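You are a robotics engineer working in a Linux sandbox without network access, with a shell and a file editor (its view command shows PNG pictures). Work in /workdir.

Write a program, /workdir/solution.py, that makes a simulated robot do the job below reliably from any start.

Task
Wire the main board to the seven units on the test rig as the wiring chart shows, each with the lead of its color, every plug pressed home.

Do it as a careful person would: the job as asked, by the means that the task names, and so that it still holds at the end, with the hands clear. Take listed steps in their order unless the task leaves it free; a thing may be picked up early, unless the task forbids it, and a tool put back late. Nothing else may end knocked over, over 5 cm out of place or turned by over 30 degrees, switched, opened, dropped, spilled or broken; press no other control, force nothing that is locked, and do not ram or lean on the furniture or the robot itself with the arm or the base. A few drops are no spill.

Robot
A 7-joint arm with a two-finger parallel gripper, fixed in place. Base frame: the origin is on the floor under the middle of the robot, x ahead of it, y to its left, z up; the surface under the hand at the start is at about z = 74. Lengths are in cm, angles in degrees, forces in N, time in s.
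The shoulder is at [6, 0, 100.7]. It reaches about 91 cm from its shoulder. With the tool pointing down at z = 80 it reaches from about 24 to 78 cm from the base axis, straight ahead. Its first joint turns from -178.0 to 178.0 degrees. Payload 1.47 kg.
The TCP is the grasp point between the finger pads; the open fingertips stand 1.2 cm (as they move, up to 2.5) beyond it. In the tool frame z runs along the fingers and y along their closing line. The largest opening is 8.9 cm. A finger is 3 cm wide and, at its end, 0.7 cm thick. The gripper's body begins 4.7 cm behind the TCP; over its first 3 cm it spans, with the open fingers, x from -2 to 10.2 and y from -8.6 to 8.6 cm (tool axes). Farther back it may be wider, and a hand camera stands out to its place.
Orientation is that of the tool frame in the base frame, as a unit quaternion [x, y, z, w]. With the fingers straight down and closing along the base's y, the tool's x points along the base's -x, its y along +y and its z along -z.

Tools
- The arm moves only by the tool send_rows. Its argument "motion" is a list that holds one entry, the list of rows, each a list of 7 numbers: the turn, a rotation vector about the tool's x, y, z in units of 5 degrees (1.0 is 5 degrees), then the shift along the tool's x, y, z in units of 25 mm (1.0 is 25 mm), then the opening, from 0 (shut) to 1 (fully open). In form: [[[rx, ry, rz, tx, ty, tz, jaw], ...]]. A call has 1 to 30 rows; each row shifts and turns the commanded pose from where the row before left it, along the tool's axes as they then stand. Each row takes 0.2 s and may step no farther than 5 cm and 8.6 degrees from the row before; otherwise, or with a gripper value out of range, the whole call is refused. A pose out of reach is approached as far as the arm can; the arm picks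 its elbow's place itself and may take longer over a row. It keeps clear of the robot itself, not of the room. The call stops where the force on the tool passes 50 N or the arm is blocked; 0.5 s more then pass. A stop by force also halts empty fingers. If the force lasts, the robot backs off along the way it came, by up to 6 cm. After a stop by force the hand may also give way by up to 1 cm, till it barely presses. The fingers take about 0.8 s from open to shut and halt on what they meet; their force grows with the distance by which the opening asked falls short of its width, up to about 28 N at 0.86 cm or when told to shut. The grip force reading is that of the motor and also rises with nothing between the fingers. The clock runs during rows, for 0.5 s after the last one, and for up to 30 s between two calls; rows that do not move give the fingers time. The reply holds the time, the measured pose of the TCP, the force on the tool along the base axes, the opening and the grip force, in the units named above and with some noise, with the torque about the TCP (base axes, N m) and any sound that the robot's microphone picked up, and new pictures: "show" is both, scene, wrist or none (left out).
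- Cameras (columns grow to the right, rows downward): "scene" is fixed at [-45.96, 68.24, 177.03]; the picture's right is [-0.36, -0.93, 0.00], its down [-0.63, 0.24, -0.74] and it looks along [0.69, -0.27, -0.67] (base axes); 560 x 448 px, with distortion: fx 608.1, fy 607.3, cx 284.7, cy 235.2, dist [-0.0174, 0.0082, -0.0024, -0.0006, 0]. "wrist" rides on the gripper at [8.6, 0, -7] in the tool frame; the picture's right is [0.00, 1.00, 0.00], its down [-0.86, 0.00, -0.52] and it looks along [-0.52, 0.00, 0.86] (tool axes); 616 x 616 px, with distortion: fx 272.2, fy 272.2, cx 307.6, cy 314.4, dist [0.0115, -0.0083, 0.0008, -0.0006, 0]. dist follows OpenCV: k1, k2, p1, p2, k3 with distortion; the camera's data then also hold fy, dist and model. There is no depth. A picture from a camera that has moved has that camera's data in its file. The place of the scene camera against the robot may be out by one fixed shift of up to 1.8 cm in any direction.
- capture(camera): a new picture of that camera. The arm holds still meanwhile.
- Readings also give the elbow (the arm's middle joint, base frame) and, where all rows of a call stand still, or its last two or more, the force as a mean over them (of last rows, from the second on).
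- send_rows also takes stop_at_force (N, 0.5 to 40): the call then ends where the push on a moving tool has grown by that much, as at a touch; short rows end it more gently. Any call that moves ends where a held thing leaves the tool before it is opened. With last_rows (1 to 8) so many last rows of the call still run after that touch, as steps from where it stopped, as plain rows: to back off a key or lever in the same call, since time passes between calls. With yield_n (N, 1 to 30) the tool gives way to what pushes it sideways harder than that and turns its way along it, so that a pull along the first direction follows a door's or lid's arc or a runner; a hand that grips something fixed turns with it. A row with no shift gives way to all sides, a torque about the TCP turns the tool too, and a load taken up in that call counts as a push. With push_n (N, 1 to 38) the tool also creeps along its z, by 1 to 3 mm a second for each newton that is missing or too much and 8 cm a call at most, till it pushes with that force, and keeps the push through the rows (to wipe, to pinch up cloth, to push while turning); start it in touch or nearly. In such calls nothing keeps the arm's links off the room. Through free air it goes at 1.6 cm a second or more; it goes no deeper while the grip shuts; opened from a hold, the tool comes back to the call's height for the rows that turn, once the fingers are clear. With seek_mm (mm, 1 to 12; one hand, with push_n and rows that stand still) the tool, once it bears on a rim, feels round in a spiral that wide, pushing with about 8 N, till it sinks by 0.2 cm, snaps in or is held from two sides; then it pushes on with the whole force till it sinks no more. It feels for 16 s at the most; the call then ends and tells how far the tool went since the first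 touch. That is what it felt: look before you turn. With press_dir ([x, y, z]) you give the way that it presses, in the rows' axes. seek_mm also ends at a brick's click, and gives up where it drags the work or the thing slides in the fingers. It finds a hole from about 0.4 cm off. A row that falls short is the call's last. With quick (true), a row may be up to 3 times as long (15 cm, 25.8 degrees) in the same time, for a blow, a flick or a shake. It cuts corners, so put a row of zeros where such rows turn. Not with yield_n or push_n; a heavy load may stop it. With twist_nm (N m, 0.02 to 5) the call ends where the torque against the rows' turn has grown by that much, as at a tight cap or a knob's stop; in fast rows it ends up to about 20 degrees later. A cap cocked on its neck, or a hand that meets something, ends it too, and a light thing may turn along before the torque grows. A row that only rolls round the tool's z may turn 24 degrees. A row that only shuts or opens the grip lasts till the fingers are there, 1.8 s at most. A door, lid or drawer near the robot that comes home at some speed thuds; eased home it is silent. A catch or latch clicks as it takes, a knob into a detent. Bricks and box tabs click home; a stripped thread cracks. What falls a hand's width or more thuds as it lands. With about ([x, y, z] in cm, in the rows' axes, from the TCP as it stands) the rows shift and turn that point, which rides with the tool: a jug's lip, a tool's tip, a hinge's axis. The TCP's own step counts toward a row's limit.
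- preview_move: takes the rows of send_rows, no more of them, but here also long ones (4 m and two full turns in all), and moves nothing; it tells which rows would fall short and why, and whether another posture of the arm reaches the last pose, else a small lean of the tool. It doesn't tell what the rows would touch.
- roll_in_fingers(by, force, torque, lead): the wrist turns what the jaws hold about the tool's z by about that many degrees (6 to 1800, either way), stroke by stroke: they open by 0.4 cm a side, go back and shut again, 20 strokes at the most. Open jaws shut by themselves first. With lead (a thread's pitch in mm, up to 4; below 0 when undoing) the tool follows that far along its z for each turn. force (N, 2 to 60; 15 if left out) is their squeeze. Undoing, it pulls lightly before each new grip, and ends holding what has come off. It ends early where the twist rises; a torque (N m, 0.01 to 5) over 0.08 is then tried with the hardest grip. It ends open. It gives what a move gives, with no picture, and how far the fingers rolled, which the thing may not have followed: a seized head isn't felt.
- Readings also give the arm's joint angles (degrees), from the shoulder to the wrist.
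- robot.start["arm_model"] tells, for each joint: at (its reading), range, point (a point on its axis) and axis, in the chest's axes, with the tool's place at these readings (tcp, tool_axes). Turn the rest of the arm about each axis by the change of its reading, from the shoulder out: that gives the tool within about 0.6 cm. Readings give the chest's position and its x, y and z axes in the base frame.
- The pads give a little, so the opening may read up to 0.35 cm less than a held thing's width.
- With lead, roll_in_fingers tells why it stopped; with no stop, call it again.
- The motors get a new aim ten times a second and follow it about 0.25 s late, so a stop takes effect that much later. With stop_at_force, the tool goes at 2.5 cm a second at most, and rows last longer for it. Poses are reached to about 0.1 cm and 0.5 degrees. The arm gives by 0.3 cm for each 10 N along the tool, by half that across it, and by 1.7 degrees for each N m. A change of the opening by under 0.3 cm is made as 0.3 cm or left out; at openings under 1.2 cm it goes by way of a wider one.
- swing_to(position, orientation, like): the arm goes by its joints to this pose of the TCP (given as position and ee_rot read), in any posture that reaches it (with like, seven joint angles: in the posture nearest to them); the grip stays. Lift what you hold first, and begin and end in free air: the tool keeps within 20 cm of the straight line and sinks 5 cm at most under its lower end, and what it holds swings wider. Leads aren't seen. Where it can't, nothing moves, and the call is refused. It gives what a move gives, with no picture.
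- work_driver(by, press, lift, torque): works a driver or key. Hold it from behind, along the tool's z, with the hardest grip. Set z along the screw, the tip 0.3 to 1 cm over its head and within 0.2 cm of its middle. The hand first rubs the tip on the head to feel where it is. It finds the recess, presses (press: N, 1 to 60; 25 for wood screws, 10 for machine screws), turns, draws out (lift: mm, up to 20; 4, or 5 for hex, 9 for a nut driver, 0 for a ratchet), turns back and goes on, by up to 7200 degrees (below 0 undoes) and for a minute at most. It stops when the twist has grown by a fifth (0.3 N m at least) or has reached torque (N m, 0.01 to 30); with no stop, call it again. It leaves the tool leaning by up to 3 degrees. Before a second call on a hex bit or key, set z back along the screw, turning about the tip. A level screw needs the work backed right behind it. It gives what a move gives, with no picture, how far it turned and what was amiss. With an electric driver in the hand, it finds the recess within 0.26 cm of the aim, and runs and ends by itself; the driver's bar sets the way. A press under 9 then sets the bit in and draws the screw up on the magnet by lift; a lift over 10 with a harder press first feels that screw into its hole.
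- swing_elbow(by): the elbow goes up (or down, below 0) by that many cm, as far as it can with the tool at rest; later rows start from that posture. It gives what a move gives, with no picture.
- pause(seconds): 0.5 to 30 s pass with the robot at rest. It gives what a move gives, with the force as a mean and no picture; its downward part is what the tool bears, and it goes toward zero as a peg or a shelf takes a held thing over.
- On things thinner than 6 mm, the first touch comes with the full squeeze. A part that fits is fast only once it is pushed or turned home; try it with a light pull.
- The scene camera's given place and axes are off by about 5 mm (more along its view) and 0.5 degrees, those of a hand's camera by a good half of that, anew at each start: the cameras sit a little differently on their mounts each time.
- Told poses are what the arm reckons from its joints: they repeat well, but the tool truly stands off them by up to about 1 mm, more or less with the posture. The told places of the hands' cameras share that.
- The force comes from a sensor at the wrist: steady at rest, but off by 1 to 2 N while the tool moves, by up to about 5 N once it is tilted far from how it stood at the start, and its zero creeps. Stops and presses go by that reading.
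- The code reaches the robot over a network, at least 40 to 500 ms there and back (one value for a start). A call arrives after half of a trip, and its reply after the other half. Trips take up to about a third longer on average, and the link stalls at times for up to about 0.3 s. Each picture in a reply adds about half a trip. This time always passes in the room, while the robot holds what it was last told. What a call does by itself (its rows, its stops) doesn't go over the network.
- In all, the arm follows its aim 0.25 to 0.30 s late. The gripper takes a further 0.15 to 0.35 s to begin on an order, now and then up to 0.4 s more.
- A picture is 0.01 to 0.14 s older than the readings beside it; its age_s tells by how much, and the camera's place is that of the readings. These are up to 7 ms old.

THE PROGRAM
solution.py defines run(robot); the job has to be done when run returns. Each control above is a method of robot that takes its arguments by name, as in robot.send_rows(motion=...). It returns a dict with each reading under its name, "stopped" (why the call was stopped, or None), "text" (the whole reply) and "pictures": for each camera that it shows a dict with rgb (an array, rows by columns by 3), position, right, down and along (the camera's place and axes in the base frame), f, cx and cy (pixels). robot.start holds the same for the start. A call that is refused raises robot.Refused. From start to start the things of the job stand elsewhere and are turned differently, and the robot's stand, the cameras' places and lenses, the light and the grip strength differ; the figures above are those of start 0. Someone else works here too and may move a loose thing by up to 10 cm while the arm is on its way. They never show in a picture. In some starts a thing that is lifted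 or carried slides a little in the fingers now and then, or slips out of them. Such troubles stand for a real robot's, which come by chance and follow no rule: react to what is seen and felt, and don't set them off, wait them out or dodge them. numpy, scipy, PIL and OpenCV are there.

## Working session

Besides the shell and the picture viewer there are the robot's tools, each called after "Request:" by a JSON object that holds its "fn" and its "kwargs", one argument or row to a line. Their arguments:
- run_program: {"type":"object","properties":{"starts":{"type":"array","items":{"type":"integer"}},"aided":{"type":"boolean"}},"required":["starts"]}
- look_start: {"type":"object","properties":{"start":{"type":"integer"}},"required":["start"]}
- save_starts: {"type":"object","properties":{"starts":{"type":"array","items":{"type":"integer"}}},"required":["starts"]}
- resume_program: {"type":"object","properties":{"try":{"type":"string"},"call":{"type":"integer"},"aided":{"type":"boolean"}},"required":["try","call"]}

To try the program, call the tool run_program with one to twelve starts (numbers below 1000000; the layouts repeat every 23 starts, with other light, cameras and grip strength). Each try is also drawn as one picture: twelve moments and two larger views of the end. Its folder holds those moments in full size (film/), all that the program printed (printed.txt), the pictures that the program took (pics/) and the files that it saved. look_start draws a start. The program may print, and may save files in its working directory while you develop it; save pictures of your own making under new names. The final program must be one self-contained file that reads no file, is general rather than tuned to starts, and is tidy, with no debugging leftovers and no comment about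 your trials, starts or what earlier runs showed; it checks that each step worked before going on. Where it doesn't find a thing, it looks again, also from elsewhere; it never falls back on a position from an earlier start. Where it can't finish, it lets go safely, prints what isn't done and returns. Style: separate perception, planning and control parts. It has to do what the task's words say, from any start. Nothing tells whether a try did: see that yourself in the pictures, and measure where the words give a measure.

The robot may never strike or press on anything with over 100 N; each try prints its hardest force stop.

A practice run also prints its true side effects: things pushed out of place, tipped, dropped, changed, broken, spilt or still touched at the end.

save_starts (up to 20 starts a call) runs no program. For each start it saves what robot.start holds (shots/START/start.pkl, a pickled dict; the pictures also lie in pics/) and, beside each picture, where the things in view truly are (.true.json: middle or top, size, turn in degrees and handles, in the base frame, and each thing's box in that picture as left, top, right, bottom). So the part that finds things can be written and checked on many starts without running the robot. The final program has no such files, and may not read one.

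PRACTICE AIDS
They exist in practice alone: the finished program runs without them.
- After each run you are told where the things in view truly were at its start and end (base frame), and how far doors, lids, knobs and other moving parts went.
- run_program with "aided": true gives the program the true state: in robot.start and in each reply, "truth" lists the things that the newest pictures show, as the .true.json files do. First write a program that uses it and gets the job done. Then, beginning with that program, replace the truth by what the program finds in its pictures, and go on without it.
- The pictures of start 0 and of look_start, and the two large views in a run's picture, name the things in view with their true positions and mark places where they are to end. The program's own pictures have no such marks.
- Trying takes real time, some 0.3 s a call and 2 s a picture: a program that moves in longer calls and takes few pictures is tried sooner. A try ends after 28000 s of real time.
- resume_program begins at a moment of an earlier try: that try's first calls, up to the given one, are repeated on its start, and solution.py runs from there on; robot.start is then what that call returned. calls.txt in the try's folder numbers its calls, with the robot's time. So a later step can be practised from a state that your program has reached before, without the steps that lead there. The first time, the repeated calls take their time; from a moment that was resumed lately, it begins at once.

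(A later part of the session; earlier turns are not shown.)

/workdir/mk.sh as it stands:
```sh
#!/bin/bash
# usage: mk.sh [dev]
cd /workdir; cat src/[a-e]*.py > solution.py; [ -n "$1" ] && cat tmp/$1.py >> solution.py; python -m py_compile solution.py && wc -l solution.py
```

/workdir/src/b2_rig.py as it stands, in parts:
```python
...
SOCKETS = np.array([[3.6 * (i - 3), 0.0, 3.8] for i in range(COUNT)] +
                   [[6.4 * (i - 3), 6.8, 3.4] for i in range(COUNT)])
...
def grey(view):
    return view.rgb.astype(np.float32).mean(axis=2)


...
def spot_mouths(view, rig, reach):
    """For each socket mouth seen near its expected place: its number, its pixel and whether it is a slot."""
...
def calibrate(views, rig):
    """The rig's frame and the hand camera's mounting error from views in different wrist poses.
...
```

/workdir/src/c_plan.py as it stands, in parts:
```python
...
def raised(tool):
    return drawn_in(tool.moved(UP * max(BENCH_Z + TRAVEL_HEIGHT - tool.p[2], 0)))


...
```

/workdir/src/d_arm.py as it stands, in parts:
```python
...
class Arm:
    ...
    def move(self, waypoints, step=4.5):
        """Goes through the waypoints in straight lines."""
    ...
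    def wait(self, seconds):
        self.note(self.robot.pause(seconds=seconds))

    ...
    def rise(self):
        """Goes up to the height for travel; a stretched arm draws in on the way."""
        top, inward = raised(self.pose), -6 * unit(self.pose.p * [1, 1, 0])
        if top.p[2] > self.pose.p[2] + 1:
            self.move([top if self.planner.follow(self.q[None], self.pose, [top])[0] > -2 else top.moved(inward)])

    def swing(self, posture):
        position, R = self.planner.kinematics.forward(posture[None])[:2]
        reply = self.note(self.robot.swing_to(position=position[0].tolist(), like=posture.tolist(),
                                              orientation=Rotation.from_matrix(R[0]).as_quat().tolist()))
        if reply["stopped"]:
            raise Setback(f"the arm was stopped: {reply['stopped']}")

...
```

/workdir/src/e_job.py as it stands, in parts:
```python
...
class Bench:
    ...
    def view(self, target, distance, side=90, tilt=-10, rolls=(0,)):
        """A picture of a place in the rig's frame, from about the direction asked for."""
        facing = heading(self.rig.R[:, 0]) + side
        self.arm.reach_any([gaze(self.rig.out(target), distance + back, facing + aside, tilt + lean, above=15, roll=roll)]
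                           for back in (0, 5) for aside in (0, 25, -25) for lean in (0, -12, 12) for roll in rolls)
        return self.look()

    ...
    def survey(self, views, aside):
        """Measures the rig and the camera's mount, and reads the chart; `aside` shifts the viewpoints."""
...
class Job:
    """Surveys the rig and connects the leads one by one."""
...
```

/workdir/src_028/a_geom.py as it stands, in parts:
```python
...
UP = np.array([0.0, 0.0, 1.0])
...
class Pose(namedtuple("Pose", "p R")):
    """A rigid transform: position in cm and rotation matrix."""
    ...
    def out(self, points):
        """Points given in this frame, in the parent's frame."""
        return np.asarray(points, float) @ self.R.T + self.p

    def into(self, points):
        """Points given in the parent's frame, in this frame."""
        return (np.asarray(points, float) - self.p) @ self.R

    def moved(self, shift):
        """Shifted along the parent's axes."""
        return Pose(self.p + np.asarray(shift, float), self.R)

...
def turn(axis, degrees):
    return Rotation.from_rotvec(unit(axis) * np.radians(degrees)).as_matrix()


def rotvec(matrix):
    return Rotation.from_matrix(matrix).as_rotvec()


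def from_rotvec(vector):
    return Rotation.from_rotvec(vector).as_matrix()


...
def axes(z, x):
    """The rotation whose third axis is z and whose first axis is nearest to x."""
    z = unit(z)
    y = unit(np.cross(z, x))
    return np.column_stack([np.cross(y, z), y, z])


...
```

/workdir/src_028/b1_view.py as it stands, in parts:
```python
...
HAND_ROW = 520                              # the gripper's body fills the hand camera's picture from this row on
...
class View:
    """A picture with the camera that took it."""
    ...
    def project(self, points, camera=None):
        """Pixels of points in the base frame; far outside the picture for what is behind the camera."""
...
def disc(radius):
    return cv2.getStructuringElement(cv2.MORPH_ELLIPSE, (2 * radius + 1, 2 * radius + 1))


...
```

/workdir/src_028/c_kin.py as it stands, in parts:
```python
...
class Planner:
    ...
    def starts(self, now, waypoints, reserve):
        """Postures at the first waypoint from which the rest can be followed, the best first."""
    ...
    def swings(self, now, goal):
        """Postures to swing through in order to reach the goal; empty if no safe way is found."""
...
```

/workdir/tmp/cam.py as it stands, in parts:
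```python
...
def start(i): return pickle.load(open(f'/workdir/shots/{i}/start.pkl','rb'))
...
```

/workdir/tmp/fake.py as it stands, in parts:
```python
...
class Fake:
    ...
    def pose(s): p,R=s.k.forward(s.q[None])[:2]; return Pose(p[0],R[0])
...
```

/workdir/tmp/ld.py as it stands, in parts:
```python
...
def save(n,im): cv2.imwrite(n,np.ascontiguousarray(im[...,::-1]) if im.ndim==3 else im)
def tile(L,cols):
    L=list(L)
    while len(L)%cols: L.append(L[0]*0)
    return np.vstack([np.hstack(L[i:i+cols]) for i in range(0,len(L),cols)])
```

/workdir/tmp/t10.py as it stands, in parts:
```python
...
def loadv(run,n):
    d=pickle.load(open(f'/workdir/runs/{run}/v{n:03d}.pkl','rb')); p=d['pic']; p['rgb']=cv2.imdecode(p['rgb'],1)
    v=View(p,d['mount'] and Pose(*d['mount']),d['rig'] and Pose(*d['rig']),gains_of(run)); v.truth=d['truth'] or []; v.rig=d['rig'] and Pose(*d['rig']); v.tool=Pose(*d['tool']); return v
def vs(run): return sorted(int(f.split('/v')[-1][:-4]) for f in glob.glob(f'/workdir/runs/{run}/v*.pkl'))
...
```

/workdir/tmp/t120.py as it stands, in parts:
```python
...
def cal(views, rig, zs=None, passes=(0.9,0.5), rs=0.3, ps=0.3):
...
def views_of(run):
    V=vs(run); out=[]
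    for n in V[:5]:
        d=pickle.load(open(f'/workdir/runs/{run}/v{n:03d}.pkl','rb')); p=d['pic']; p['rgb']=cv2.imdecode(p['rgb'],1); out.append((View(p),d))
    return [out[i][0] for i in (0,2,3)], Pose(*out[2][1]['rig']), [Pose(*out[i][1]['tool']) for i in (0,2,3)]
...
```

View /workdir/tmp/o.png

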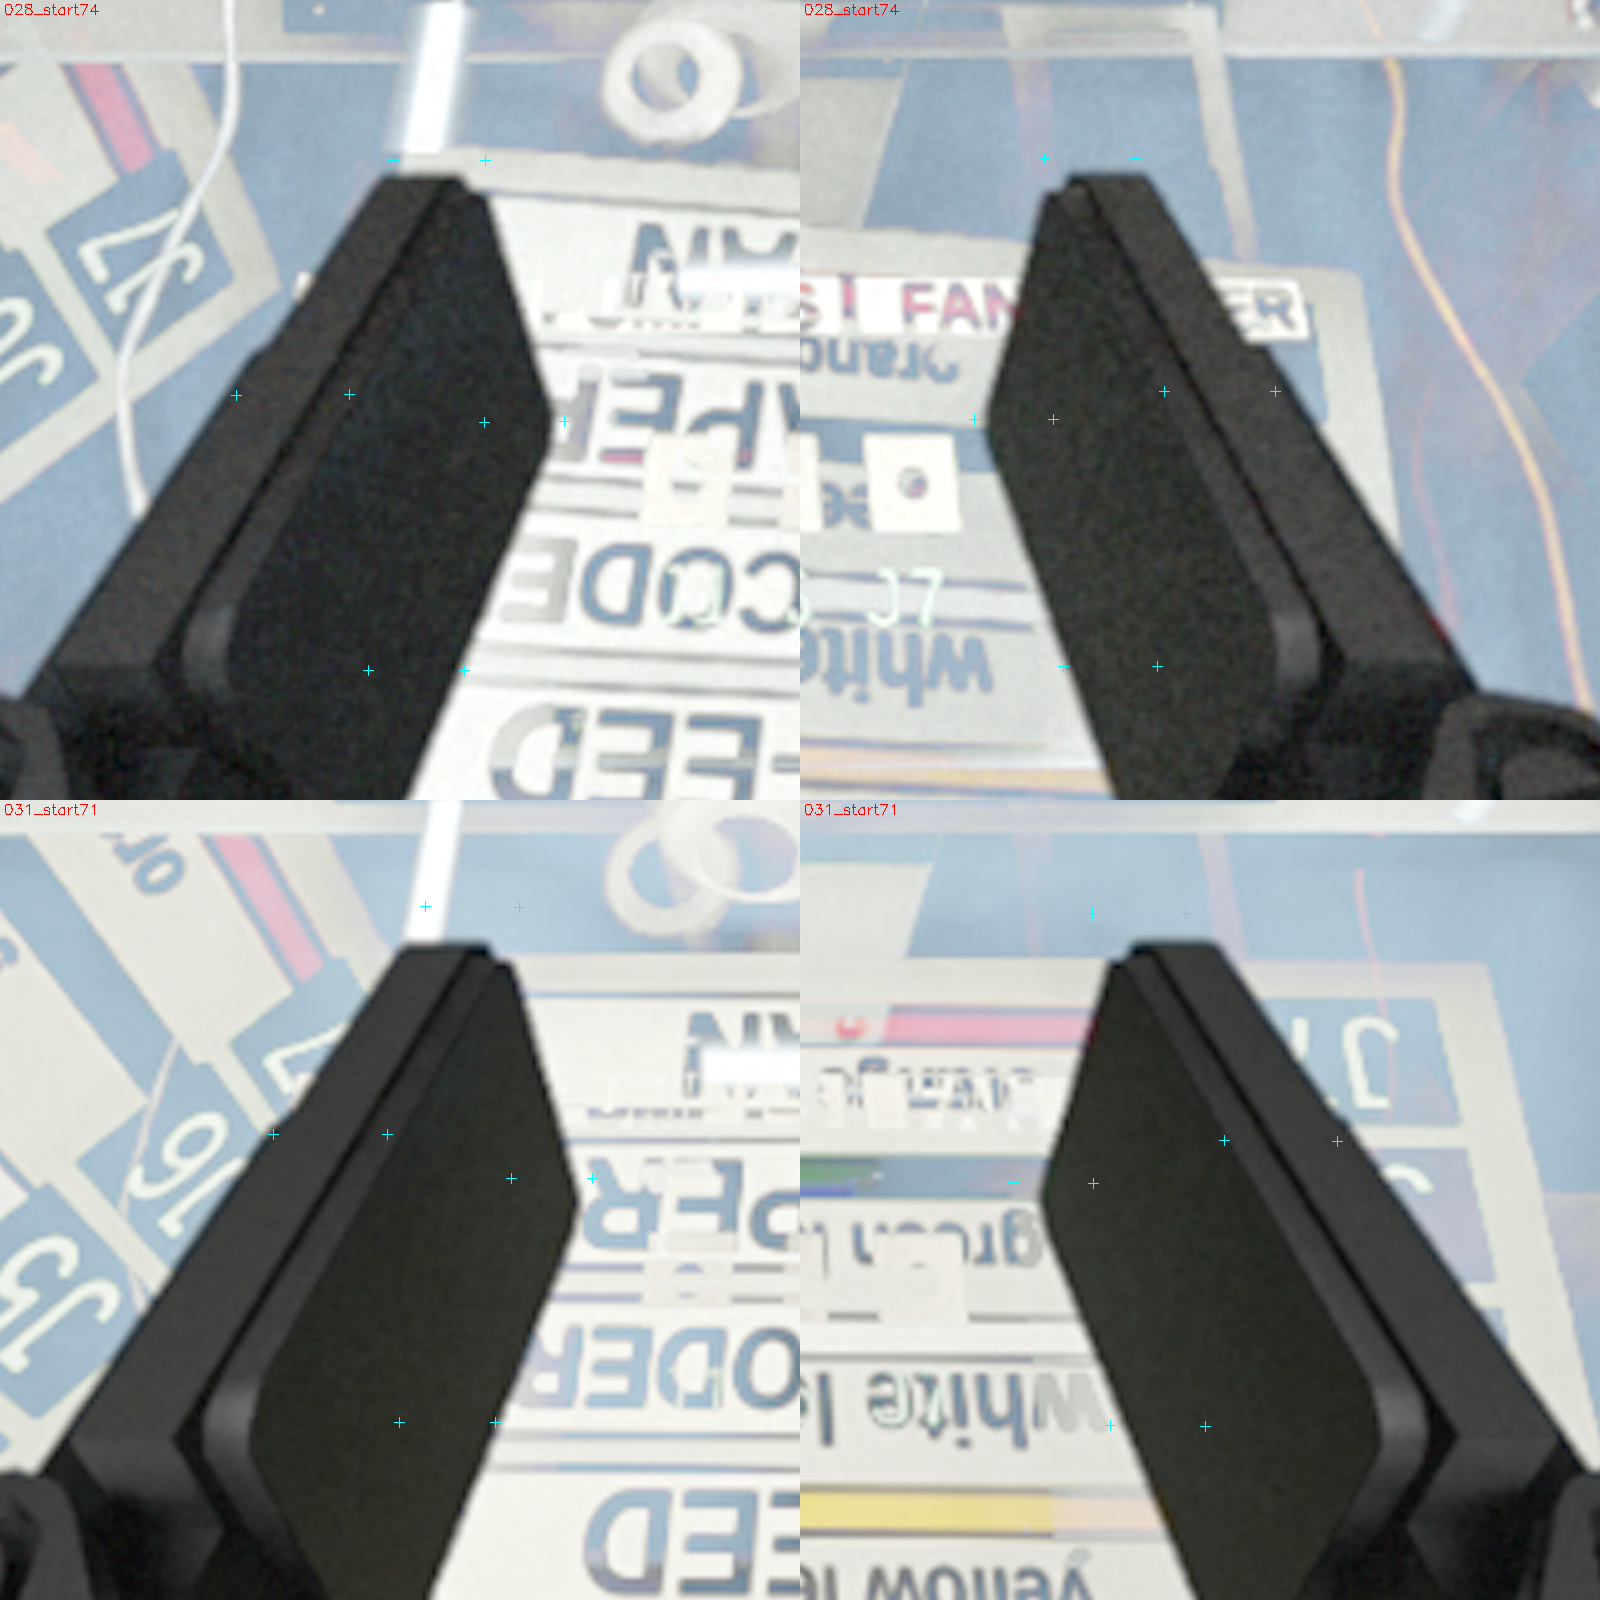

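```bash
cd /workdir; cat src/a_geom.py | sed -n 1,200p; cat > tmp/t132.py <<'E'
exec(open('/workdir/tmp/t120.py').read().split("if __name__")[0])
from scipy.ndimage import map_coordinates
runs=[r for r in sorted(os.listdir('/workdir/runs')) if r[:3] in ('023','024','025','027','028','031') and len(vs(r))>5]
D=[]
for run in runs:
    try: views,rig,T=views_of(run)
    except Exception as e: continue
    f,m,sl,ag=calibrate(views,rig); spots=[(k,*s) for k,v in enumerate(views) for s in spot_mouths(v,f,0.5)]
    front=loadv(run,vs(run)[1])
    D.append(dict(run=run,f=tuple(f),m=tuple(m),spots=spots,told=[tuple(v.told) for v in views],T=[tuple(t) for t in T],img=np.max([grey(v) for v in views+[front]],axis=0),img3=np.max([grey(v) for v in views],axis=0)))
pickle.dump(D,open('/workdir/tmp/cal.pkl','wb'))
R=Rotation.from_matrix([Pose(*t).R.T@Pose(*c).R for d in D for t,c in zip(d['T'],d['told'])]).mean().as_matrix(); print(R.round(4).tolist(),np.degrees(np.arcsin(R[0,2])))
print(np.mean([Pose(*t).into(Pose(*c).p) for d in D for t,c in zip(d['T'],d['told'])],axis=0).round(3).tolist())
save('tmp/o.png',tile([np.uint8(d['img3'][330:520:2,60:560:2]) for d in D],6))
E
python tmp/t132.py
```

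```text
import contextlib
import functools
import itertools
from collections import namedtuple

import cv2
import numpy as np
from scipy.optimize import least_squares, linear_sum_assignment
from scipy.spatial.transform import Rotation

# ---------------------------------------------------------------- geometry

UP = np.array([0.0, 0.0, 1.0])
BENCH_Z = 74.0


class Pose(namedtuple("Pose", "p R")):
    """A rigid transform: position in cm and rotation matrix."""

    def __matmul__(self, other):
        return Pose(self.p + self.R @ other.p, self.R @ other.R)

    def inverse(self):
        return Pose(-self.R.T @ self.p, self.R.T)

    def out(self, points):
        """Points given in this frame, in the parent's frame."""
        return np.asarray(points, float) @ self.R.T + self.p

    def into(self, points):
        """Points given in the parent's frame, in this frame."""
        return (np.asarray(points, float) - self.p) @ self.R

    def moved(self, shift):
        """Shifted along the parent's axes."""
        return Pose(self.p + np.asarray(shift, float), self.R)

    def at(self, point):
        """Shifted along its own axes."""
        return Pose(self.out(point), self.R)

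    def turned(self, axis, degrees):
        """Turned about one of its own axes."""
        return Pose(self.p, self.R @ turn(axis, degrees))


STILL = Pose(np.zeros(3), np.eye(3))


def unit(vector):
    vector = np.asarray(vector, float)
    return vector / np.linalg.norm(vector, axis=-1, keepdims=True)


def turn(axis, degrees):
    return Rotation.from_rotvec(unit(axis) * np.radians(degrees)).as_matrix()


def rotvec(matrix):
    return Rotation.from_matrix(matrix).as_rotvec()


def from_rotvec(vector):
    return Rotation.from_rotvec(vector).as_matrix()


def angle_between(first, second):
    """The angle in degrees between two rotation matrices."""
    return float(np.degrees(np.linalg.norm(rotvec(first.T @ second))))


def axes(z, x):
    """The rotation whose third axis is z and whose first axis is nearest to x."""
    z = unit(z)
    y = unit(np.cross(z, x))
    return np.column_stack([np.cross(y, z), y, z])


def level(degrees):
    """The level unit vector with this heading."""
    return np.array([np.cos(np.radians(degrees)), np.sin(np.radians(degrees)), 0.0])


def heading(vector):
    return float(np.degrees(np.arctan2(vector[1], vector[0])))


def wrap(degrees):
    return (degrees + 180.0) % 360.0 - 180.0


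def ramp(values, zero, one):
    return np.clip((values - zero) / (one - zero), 0, 1)


def blend(first, second, share):
    return Pose(first.p + share * (second.p - first.p),
                first.R @ from_rotvec(share * rotvec(first.R.T @ second.R)))


def apart(first, second):
    """How far two poses are apart, with 6 degrees counting as 1 cm."""
    return float(np.linalg.norm(first.p - second.p)) + angle_between(first.R, second.R) / 6


def subdivide(start, waypoints, step, swing):
    """Poses along the waypoints, at most `step` cm and `swing` degrees apart."""
    poses = []
    for goal in waypoints:
        count = int(max(1, np.ceil(np.linalg.norm(goal.p - start.p) / step),
                        np.ceil(angle_between(start.R, goal.R) / swing)))
        poses += [blend(start, goal, (i + 1) / count) for i in range(count)]
        start = goal
    return poses

[[0.0003, -0.8559, -0.5172], [1.0, 0.0003, 0.0001], [0.0, -0.5172, 0.8559]] -31.14529315410891
[8.626, 0.001, -6.964]
```

View /workdir/tmp/o.png

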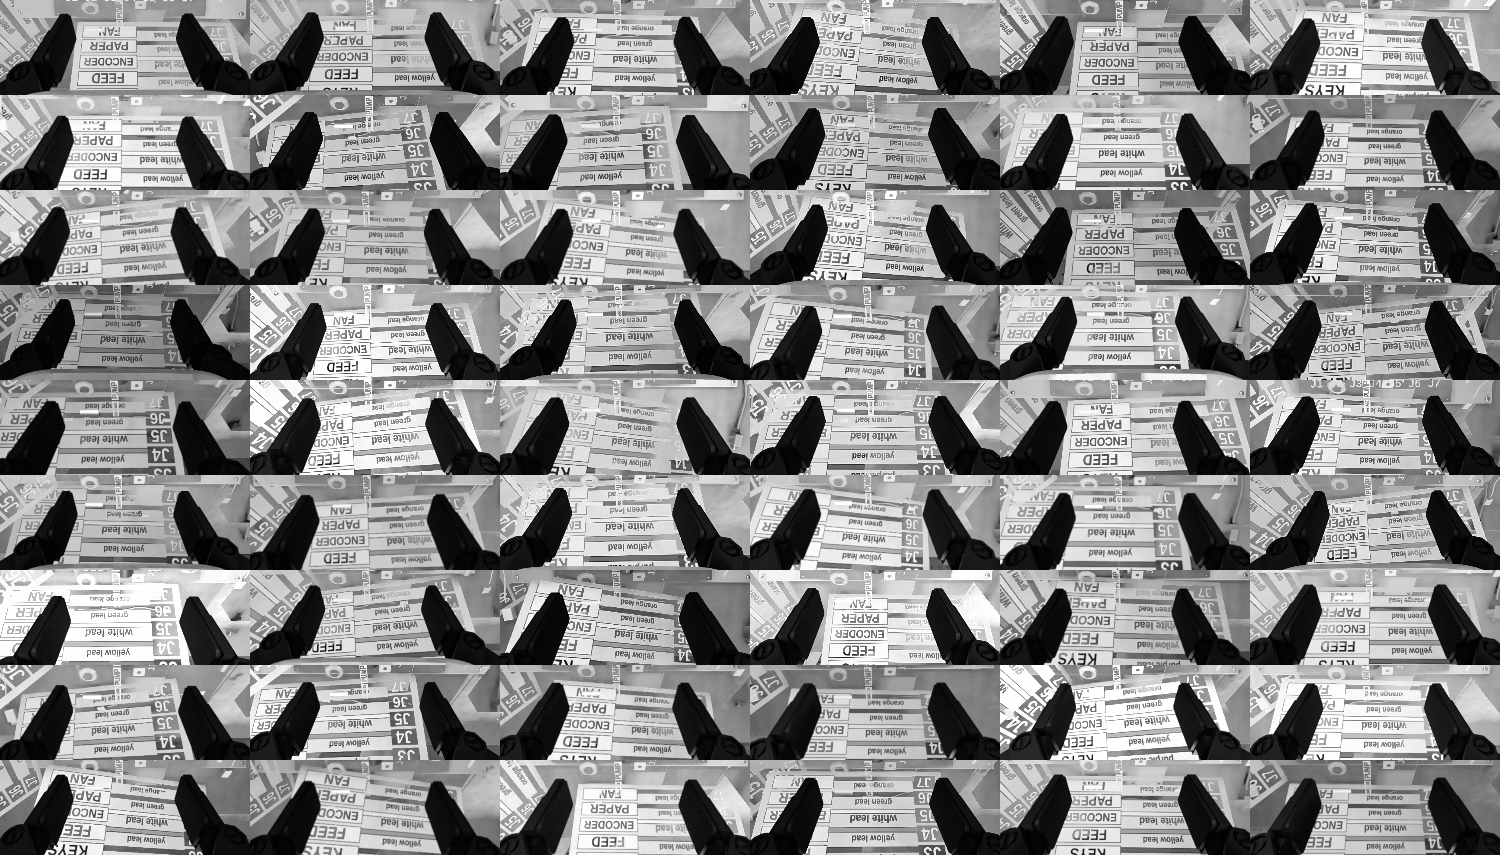

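```bash
cd /workdir; cat > tmp/t133.py <<'E'
exec(open('/workdir/tmp/t120.py').read().split("if __name__")[0])
from scipy.ndimage import map_coordinates, distance_transform_edt as edt
D=pickle.load(open('/workdir/tmp/cal.pkl','rb'))
V=views_of(D[0]['run'])[0][0]
NOM=Pose(np.array([8.626,0,-6.964]),axes([-np.sin(np.radians(31.145)),0,np.cos(np.radians(31.145))],[0,1,0]))
def sdf(img):
    img=img[:HAND_ROW]; lo,hi=np.percentile(img[340:460,100:516],(3,60))
    big=cv2.resize(img,None,fx=4,fy=4,interpolation=cv2.INTER_CUBIC)
    dark=cv2.morphologyEx(np.uint8(big<lo+0.42*(hi-lo)),cv2.MORPH_OPEN,disc(8))
    return (cv2.distanceTransform(1-dark,cv2.DIST_L2,cv2.DIST_MASK_PRECISE)-cv2.distanceTransform(dark,cv2.DIST_L2,cv2.DIST_MASK_PRECISE))/4
def samp(S,px): return map_coordinates(S,(px[:,::-1]*4+1.5).T,order=1,mode='nearest')
def pts(g):
    xa,ya,za,zb,y0,xb=g
    P=np.vstack([np.linspace([xa,ya,-0.4],[xa,ya,0.8],5),np.linspace([xa,y0+0.3,za],[xa,ya-0.15,za],4),np.linspace([-1.0,y0,zb],[1.0,y0,zb],6),np.linspace([-xb,y0,-1.2],[-xb,y0,0.7],6)])
    return np.vstack([P,P*[1,-1,1]])
for d in D: d['S']=sdf(d['img3'])
def pose6(x): return Pose(x[:3],from_rotvec(np.radians(x[3:6])))
def fit(d,g,w=0.3,ret=False,usef=True):
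    f0=Pose(*d['f']); told=[Pose(*t) for t in d['told']]; P=pts(g); K=np.array([s[0] for s in d['spots']]); I=np.array([s[1] for s in d['spots']]); PX=np.array([s[2] for s in d['spots']])
    spreads=np.r_[0.25,0.25,0.5,0.25,0.25,0.25,np.tile([0.08]*3+[0.15]*3,3)]
    def parts(x):
        f=f0@Pose(x[:3],turn(UP,x[3])); m=pose6(x[4:10])
        a=np.vstack([V.project(f.out(SOCKETS[I[K==k]]),told[k]@m@pose6(x[10+6*k:16+6*k]))-PX[K==k] for k in range(3)])
        return f,m,a,samp(d['S'],V.project(P,NOM@m))-x[28]
    def res(x):
        f,m,a,e=parts(x); return np.r_[a.ravel()/0.2,x[4:28]/spreads,(f.p[2]-74)/0.04,e/w*usef,x[28]/0.3]
    m=Pose(*d['m']); x=np.zeros(29); x[4:7]=m.p; x[7:10]=np.degrees(rotvec(m.R))
    x=least_squares(res,x,loss='soft_l1',f_scale=2.5,diff_step=None,x_scale=0.1).x
    return (*parts(x),x)
if __name__=='__main__':
    g=np.array([1.5,5.14,1.1,1.0,4.44,1.4])
    M=[Pose(*d['m']) for d in D]
    for it in range(3):
        r=least_squares(lambda g_:np.r_[np.concatenate([samp(d['S'],V.project(pts(g_),NOM@m)) for d,m in zip(D,M)]),(g_[0]-1.5)*30,(g_[4]-4.44)*30],g,loss='soft_l1'); g=r.x
        print('g',g.round(3).tolist(),'rms',np.sqrt(np.mean(r.fun**2)).round(2))
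        F=[fit(d,g) for d in D]; M=[f[1] for f in F]
        dm=np.array([np.r_[f[1].p-d['m'][0],np.degrees(rotvec(f[1].R)-rotvec(d['m'][1]))] for f,d in zip(F,D)]); print(' dm',dm.mean(0).round(3).tolist(),dm.std(0).round(3).tolist())
    print('per point',np.mean([f[3] for f in F],axis=0))
    for d,f in zip(D,F): print(d['run'],'m',f[4][4:10],'dm',f[1].p-d['m'][0],'df',f[0].p-d['f'][0],'edge %.2f er %.2f'%(np.sqrt(np.mean(f[3]**2)),f[4][28]),'view err',np.linalg.norm(f[4][10:28].reshape(3,6)[:,:3],axis=1))
    print('mount sd',np.std([f[4][4:10] for f in F],axis=0),np.mean([f[4][4:10] for f in F],axis=0))
E
time python tmp/t133.py
```

```text
g [1.527, 5.174, 1.065, 1.052, 4.422, 1.372] rms 0.95
 dm [-0.009, -0.003, 0.005, -0.0, 0.0, -0.005] [0.021, 0.032, 0.051, 0.053, 0.065, 0.106]
g [1.528, 5.174, 1.064, 1.053, 4.422, 1.372] rms 0.37
 dm [-0.011, -0.003, 0.006, 0.001, 0.006, -0.006] [0.023, 0.033, 0.051, 0.053, 0.064, 0.109]
g [1.528, 5.173, 1.063, 1.054, 4.422, 1.372] rms 0.37
 dm [-0.009, -0.003, 0.006, -0.003, -0.003, -0.007] [0.02, 0.032, 0.051, 0.056, 0.056, 0.107]
per point [-0.15 -0.04 -0.    0.03 -0.    0.03 -0.02 -0.05 -0.07  0.03  0.07  0.09  0.03  0.03 -0.09 -0.12 -0.1  -0.08 -0.04  0.02 -0.03  0.03  0.13  0.08 -0.   -0.03  0.01 -0.02  0.    0.06  0.1   0.05 -0.04
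 -0.03 -0.01 -0.1  -0.03 -0.02 -0.    0.05  0.07  0.06]
023_start23 m [-0.18  0.3  -0.18  0.15  0.05  0.07] dm [-0.01  0.01 -0.03] df [ 0.   -0.01  0.01] edge 0.22 er -0.20 view err [0.05 0.02 0.03]
023_start25 m [ 0.03  0.37 -0.04 -0.13 -0.1   0.01] dm [-0.03  0.03 -0.  ] df [0.   0.01 0.01] edge 0.18 er 0.07 view err [0.05 0.03 0.05]
023_start32 m [ 0.06  0.02 -0.2   0.04 -0.11  0.17] dm [-0.04 -0.07  0.06] df [ 0.03  0.02 -0.03] edge 0.27 er 0.16 view err [0.11 0.04 0.06]
023_start34 m [ 0.28  0.03  0.16 -0.25  0.04 -0.04] dm [-0.01 -0.    0.01] df [ 0.01  0.   -0.  ] edge 0.15 er -0.28 view err [0.03 0.04 0.04]
024_start46 m [-0.14  0.1   0.46 -0.4  -0.05  0.15] dm [-0.01  0.01  0.  ] df [ 0.    0.01 -0.  ] edge 0.16 er -0.44 view err [0.01 0.02 0.03]
024_start47 m [ 0.32 -0.14  0.   -0.3  -0.12 -0.12] dm [ 0.01 -0.02 -0.04] df [-0.   -0.01  0.01] edge 0.28 er 0.12 view err [0.03 0.03 0.04]
024_start48 m [-0.11 -0.26  0.13 -0.07  0.11 -0.38] dm [-0.03 -0.02  0.02] df [ 0.01  0.01 -0.01] edge 0.26 er 0.19 view err [0.03 0.05 0.05]
024_start49 m [-0.19  0.14  0.64 -0.08  0.09  0.04] dm [-0.    0.    0.02] df [ 0.    0.01 -0.  ] edge 0.18 er -0.39 view err [0.03 0.03 0.01]
024_start50 m [ 0.16  0.01  0.82  0.11  0.09 -0.23] dm [-0.02 -0.01  0.03] df [ 0.02  0.   -0.01] edge 0.14 er -0.20 view err [0.04 0.02 0.06]
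024_start51 m [-0.12  0.37  0.24 -0.04 -0.28  0.29] dm [0.01 0.02 0.  ] df [ 0.01 -0.    0.  ] edge 0.15 er -0.34 view err [0.01 0.02 0.01]
024_start52 m [ 0.03 -0.07  0.15 -0.03 -0.12  0.23] dm [-0.03  0.    0.02] df [ 0.01  0.   -0.01] edge 0.19 er 0.16 view err [0.05 0.02 0.04]
024_start53 m [-0.11  0.16 -0.06  0.04  0.1   0.01] dm [ 0.04  0.01 -0.01] df [-0. -0.  0.] edge 0.35 er 0.21 view err [0.03 0.05 0.07]
024_start54 m [ 0.28  0.09 -0.13  0.39  0.2  -0.21] dm [-0.01 -0.01 -0.03] df [-0.01 -0.01  0.01] edge 0.22 er 0.43 view err [0.04 0.01 0.04]
024_start55 m [ 0.07 -0.13 -0.27  0.01 -0.36 -0.17] dm [-0.03 -0.02 -0.03] df [ 0.01 -0.    0.01] edge 0.21 er 0.15 view err [0.06 0.03 0.07]
024_start56 m [ 0.07 -0.12 -0.13  0.04  0.06  0.06] dm [ 0.02  0.02 -0.04] df [-0.01 -0.01  0.02] edge 0.20 er 0.39 view err [0.07 0.03 0.01]
024_start57 m [-0.15  0.13 -0.36 -0.17 -0.34  0.02] dm [-0.02  0.01 -0.02] df [ 0.   -0.01  0.01] edge 0.20 er -0.12 view err [0.05 0.03 0.05]
025_start12 m [ 0.1   0.    0.05  0.02 -0.14 -0.32] dm [0.03 0.07 0.  ] df [-0.02  0.02  0.01] edge 0.32 er -0.14 view err [0.06 0.04 0.07]
025_start13 m [ 0.11  0.32 -0.02  0.   -0.02  0.06] dm [-0.01 -0.01 -0.02] df [ 0.   -0.01  0.  ] edge 0.30 er -0.20 view err [0.04 0.03 0.05]
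025_start14 m [ 0.16  0.12 -0.79 -0.09 -0.05 -0.07] dm [-0.01  0.02  0.14] df [ 0.03  0.03 -0.04] edge 0.29 er 0.01 view err [0.09 0.1  0.1 ]
025_start15 m [-0.07 -0.1  -0.25 -0.06 -0.32  0.04] dm [-0.02  0.    0.01] df [ 0.01  0.   -0.  ] edge 0.21 er -0.02 view err [0.06 0.04 0.04]
025_start16 m [-0.1   0.19 -0.43  0.13  0.04  0.05] dm [ 0.01  0.02 -0.01] df [-0.   -0.    0.01] edge 0.15 er -0.31 view err [0.02 0.05 0.02]
025_start17 m [ 0.05 -0.15  0.29  0.2  -0.06  0.24] dm [-0.05  0.01  0.03] df [ 0.02  0.01 -0.01] edge 0.28 er -0.02 view err [0.04 0.04 0.06]
025_start18 m [-0.15  0.36 -0.39 -0.18 -0.05  0.09] dm [-0.02  0.01 -0.09] df [-0.02 -0.02  0.03] edge 0.17 er 0.20 view err [0.08 0.04 0.05]
025_start19 m [ 0.06  0.16  0.26 -0.13  0.05 -0.26] dm [-0.    0.01  0.01] df [ 0.  0. -0.] edge 0.21 er -0.34 view err [0.02 0.03 0.02]
025_start20 m [ 0.42 -0.11  0.7   0.15 -0.02 -0.14] dm [ 0.08 -0.03  0.02] df [-0.01 -0.   -0.01] edge 0.28 er 0.16 view err [0.08 0.08 0.03]
025_start21 m [ 0.07  0.02  0.4   0.04  0.1  -0.02] dm [-0.02  0.01 -0.01] df [0. 0. 0.] edge 0.25 er -0.28 view err [0.03 0.02 0.04]
025_start22 m [ 0.09  0.12  0.7  -0.08  0.1  -0.  ] dm [-0.   -0.01  0.02] df [ 0.01  0.   -0.01] edge 0.16 er -0.20 view err [0.05 0.05 0.05]
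025_start75 m [-0.18  0.1   0.24 -0.25 -0.27 -0.06] dm [-0.02 -0.02  0.01] df [ 0.01 -0.   -0.01] edge 0.20 er -0.45 view err [0.03 0.02 0.03]
027_start35 m [ 0.35 -0.13  0.48  0.16 -0.01  0.09] dm [ 0.    0.01 -0.02] df [-0.01 -0.    0.01] edge 0.31 er -0.14 view err [0.02 0.02 0.02]
027_start36 m [0.27 0.14 0.11 0.04 0.11 0.34] dm [-0.01  0.01 -0.01] df [-0.   -0.    0.01] edge 0.16 er -0.33 view err [0.03 0.01 0.04]
027_start37 m [-0.07 -0.04 -0.67 -0.25 -0.12  0.01] dm [-0.   -0.01 -0.  ] df [-0.  0.  0.] edge 0.20 er 0.17 view err [0.01 0.02 0.02]
027_start38 m [ 0.08 -0.01  0.67  0.02  0.16  0.29] dm [ 0.   -0.05  0.08] df [ 0.02  0.01 -0.03] edge 0.23 er 0.46 view err [0.04 0.11 0.06]
027_start39 m [ 0.21  0.3  -0.09 -0.08 -0.15 -0.07] dm [-0.    0.01 -0.04] df [-0.01 -0.    0.02] edge 0.13 er -0.34 view err [0.04 0.02 0.02]
027_start40 m [ 0.2   0.26  0.06 -0.04  0.02 -0.08] dm [-0.    0.02 -0.02] df [-0.   -0.    0.01] edge 0.22 er 0.34 view err [0.04 0.03 0.03]
027_start41 m [-0.21 -0.01  0.12 -0.08 -0.08  0.01] dm [-0.02  0.03 -0.06] df [-0.01 -0.    0.03] edge 0.18 er 0.53 view err [0.07 0.03 0.06]
027_start42 m [-0.31  0.05 -0.61  0.02  0.01  0.15] dm [-0.   -0.   -0.01] df [-0. -0.  0.] edge 0.24 er -0.15 view err [0.08 0.04 0.07]
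027_start43 m [-0.09 -0.5   0.83 -0.23 -0.04 -0.27] dm [ 0.   -0.02  0.  ] df [-0.  0. -0.] edge 0.21 er -0.22 view err [0.05 0.05 0.02]
027_start44 m [ 0.1   0.03 -0.67 -0.15  0.04  0.05] dm [-0.04  0.02 -0.04] df [-0.01  0.    0.02] edge 0.27 er 0.17 view err [0.05 0.04 0.05]
027_start45 m [-0.04 -0.18  0.93 -0.    0.23  0.08] dm [-0.02  0.   -0.02] df [-0.01 -0.01  0.01] edge 0.22 er -0.38 view err [0.05 0.06 0.07]
027_start69 m [ 0.02 -0.03  0.05  0.12 -0.4  -0.05] dm [-0.02  0.    0.04] df [ 0.01  0.02 -0.01] edge 0.14 er -0.34 view err [0.06 0.04 0.04]
028_start70 m [ 0.26 -0.14 -0.19 -0.15 -0.13  0.08] dm [-0.01 -0.03  0.01] df [-0.    0.   -0.01] edge 0.27 er 0.34 view err [0.02 0.03 0.04]
028_start71 m [-0.13  0.32  0.54 -0.03  0.37 -0.02] dm [-0.04 -0.15  0.19] df [ 0.06  0.01 -0.1 ] edge 0.24 er 0.08 view err [0.09 0.25 0.13]
028_start72 m [-0.06 -0.13  0.46 -0.04 -0.36 -0.25] dm [-0.01 -0.02 -0.05] df [-0.   -0.01  0.01] edge 0.26 er 0.20 view err [0.06 0.08 0.04]
028_start73 m [ 0.4  -0.03 -0.19 -0.22  0.06  0.12] dm [-0.02  0.03 -0.04] df [-0.01 -0.    0.02] edge 0.32 er -0.13 view err [0.05 0.05 0.05]
028_start74 m [ 0.25  0.    0.21 -0.14  0.2   0.04] dm [ 0.01 -0.01 -0.  ] df [-0.  0.  0.] edge 0.19 er 0.37 view err [0.02 0.02 0.01]
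028_start76 m [-0.03  0.1   0.53  0.15  0.04  0.26] dm [-0.02  0.01 -0.02] df [-0.   -0.01  0.01] edge 0.26 er 0.31 view err [0.09 0.06 0.09]
028_start77 m [-0.09 -0.14 -0.5  -0.12  0.21  0.08] dm [-0.01  0.02 -0.02] df [-0.   -0.    0.01] edge 0.40 er 0.30 view err [0.   0.03 0.03]
028_start78 m [ 0.04 -0.05 -0.05  0.14  0.05 -0.04] dm [-0.02  0.03 -0.02] df [0.   0.   0.01] edge 0.25 er 0.09 view err [0.04 0.02 0.04]
028_start79 m [ 0.03  0.17  0.01 -0.31 -0.05  0.11] dm [-0.01  0.01  0.01] df [ 0.01  0.   -0.  ] edge 0.34 er 0.15 view err [0.03 0.03 0.04]
028_start80 m [ 0.18 -0.16  0.29  0.25 -0.24  0.01] dm [0.   0.02 0.04] df [ 0.01  0.01 -0.01] edge 0.32 er 0.50 view err [0.04 0.03 0.04]
028_start92 m [-0.13 -0.02  0.49  0.06 -0.12 -0.29] dm [-0.01 -0.01  0.02] df [ 0.    0.02 -0.01] edge 0.20 er 0.16 view err [0.02 0.03 0.02]
028_start98 m [-0.19  0.06  0.58 -0.16  0.07  0.04] dm [ 0.   -0.04  0.1 ] df [ 0.03  0.01 -0.04] edge 0.21 er -0.40 view err [0.05 0.12 0.08]
031_start71 m [-0.1   0.29  0.55 -0.2   0.22 -0.02] dm [-0.01 -0.1   0.17] df [ 0.05  0.01 -0.09] edge 0.23 er 0.17 view err [0.05 0.16 0.13]
031_start76 m [-0.02  0.07  0.55 -0.03  0.04  0.32] dm [-0.03 -0.02 -0.01] df [ 0.01 -0.    0.  ] edge 0.27 er 0.36 view err [0.07 0.07 0.13]
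mount sd [0.17 0.18 0.41 0.15 0.17 0.16] [ 0.03  0.04  0.12 -0.04 -0.02  0.01]
real	0m28.743s
user	0m31.517s
sys	0m1.223s
```

```bash
cd /workdir; cat > tmp/exp2.py <<'E'


import pickle as _pk
def run(robot):
    job=Job(robot); b=job.bench; arm=job.arm; out=[]
    old=b.look
    def look():
        arm.wait(0.5); p=robot.capture(camera='wrist')['pictures']['wrist']; out.append(dict(pic=p,q=arm.q,tool=tuple(arm.pose))); return View(p,b.mount,b.rig)
    b.look=look
    b.survey(job.start_views,0)
    for side,u,tilt in ((90,0,-12),(45,5,10),(0,0,25),(0,-8,40),(-45,5,15),(-90,0,25),(-90,10,40),(-90,-10,0),(-135,0,15),(180,0,25),(180,8,40),(135,-5,10),(90,12,10),(90,-12,-30)):
        try:
            b.view([u,3,3.7],21,side,tilt)
            if u==0:
                arm.move([arm.pose.moved([0.7,0,0])]); look()
                ps=arm.planner.starts(arm.q,[raised(arm.pose),arm.pose],1.0); far=[p for p in ps if np.abs(p-arm.q).max()>70]
                if far:
                    P=arm.pose; arm.rise()
                    for s in arm.planner.swings(arm.q,far[0]): arm.swing(s)
                    arm.move([P]); look()
        except (Setback,robot.Refused) as e: print(side,e)
    _pk.dump((out,tuple(b.rig),tuple(b.mount),{k:v for k,v in robot.start.items() if k!='pictures'}),open('sets.pkl','wb')); print(len(out))
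E
./mk.sh exp2
```

```text
2022 solution.py
```

Request:
{"fn": "run_program", "kwargs": {
  "starts": [71,76],
  "aided": true
}}

```text
start 71: the program ran to its end; ended at 150 s after 133 calls; force stops 0; side effects: none; picture: runs/032_start71/film.png
truly, at the start (base frame, cm): red lead middle [51.7, -40.1, 74.3]; red plug middle [37.4, -40.8, 74.7], turned -88.0 degrees; red plug middle [66.0, -39.6, 74.7], turned -88.0 degrees; blue lead middle [52.8, 21.8, 74.3]; blue plug middle [38.6, 20.4, 74.7], turned -85.0 degrees; blue plug middle [67.1, 23.1, 74.7], turned -85.0 degrees; white lead middle [46.7, 17.9, 74.3]; white plug middle [32.6, 15.6, 74.6], turned -81.0 degrees; white plug middle [60.8, 20.0, 74.6], turned -81.0 degrees; yellow lead middle [44.5, -34.2, 74.3]; yellow plug middle [30.2, -32.7, 74.7], turned -96.0 degrees; yellow plug middle [58.7, -35.9, 74.7], turned -96.0 degrees; purple lead middle [45.3, -51.4, 74.3]; purple plug middle [31.3, -48.3, 74.6], turned -103.0 degrees; purple plug middle [59.2, -54.7, 74.6], turned -103.0 degrees; orange lead middle [41.1, 27.3, 74.3]
truly, at the end (base frame, cm): red lead middle [51.7, -40.1, 74.3]; red plug middle [66.0, -39.6, 74.7], turned -88.0 degrees; blue lead middle [52.8, 21.8, 74.3]; blue plug middle [38.6, 20.4, 74.7], turned -85.0 degrees; blue plug middle [67.1, 23.1, 74.7], turned -85.0 degrees; white lead middle [46.7, 17.9, 74.3]; white plug middle [32.6, 15.6, 74.6], turned -81.0 degrees; white plug middle [60.8, 20.0, 74.6], turned -81.0 degrees; yellow lead middle [44.5, -34.2, 74.3]; yellow plug middle [30.2, -32.7, 74.7], turned -96.0 degrees; yellow plug middle [58.7, -35.9, 74.7], turned -96.0 degrees; purple lead middle [45.3, -51.4, 74.3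]; purple plug middle [59.2, -54.7, 74.6], turned -103.0 degrees; orange lead middle [41.1, 27.3, 74.3]; orange plug middle [26.8, 27.7, 74.7], turned -92.0 degrees; orange plug middle [55.4, 26.7, 74.7], turned -92.0 degrees
28

start 76: the program ran to its end; ended at 144 s after 129 calls; force stops 0; side effects: none; picture: runs/032_start76/film.png
truly, at the start (base frame, cm): red lead middle [65.7, -41.0, 74.3]; red plug middle [51.4, -39.7, 74.7], turned -96.0 degrees; red plug middle [79.9, -42.6, 74.7], turned -96.0 degrees; blue lead middle [50.6, 30.6, 74.3]; blue plug middle [36.3, 30.8, 74.7], turned -91.0 degrees; blue plug middle [64.9, 30.2, 74.7], turned -91.0 degrees; white lead middle [56.7, 17.8, 74.3]; white plug middle [42.9, 14.1, 74.6], turned -75.0 degrees; white plug middle [70.6, 21.3, 74.6], turned -75.0 degrees; yellow lead middle [54.9, -37.4, 74.3]; yellow plug middle [40.7, -36.2, 74.7], turned -95.0 degrees; yellow plug middle [69.2, -38.8, 74.7], turned -95.0 degrees; purple lead middle [54.4, -49.1, 74.3]; purple plug middle [40.2, -50.7, 74.6], turned -84.0 degrees; purple plug middle [68.6, -47.6, 74.6], turned -84.0 degrees; orange lead middle [65.0, 23.8, 74.3]
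truly, at the end (base frame, cm): red lead middle [65.7, -41.0, 74.3]; red plug middle [51.4, -39.7, 74.7], turned -96.0 degrees; red plug middle [79.9, -42.6, 74.7], turned -96.0 degrees; blue lead middle [50.6, 30.6, 74.3]; blue plug middle [36.3, 30.8, 74.7], turned -91.0 degrees; blue plug middle [64.9, 30.2, 74.7], turned -91.0 degrees; white lead middle [56.7, 17.8, 74.3]; white plug middle [42.9, 14.1, 74.6], turned -75.0 degrees; white plug middle [70.6, 21.3, 74.6], turned -75.0 degrees; yellow lead middle [54.9, -37.4, 74.3]; yellow plug middle [69.2, -38.8, 74.7], turned -95.0 degrees; purple lead middle [54.4, -49.1, 74.3]; purple plug middle [68.6, -47.6, 74.6], turned -84.0 degrees; orange lead middle [65.0, 23.8, 74.3]; orange plug middle [50.8, 21.6, 74.7], turned -82.0 degrees; orange plug middle [79.1, 25.7, 74.7], turned -82.0 degrees
28
```

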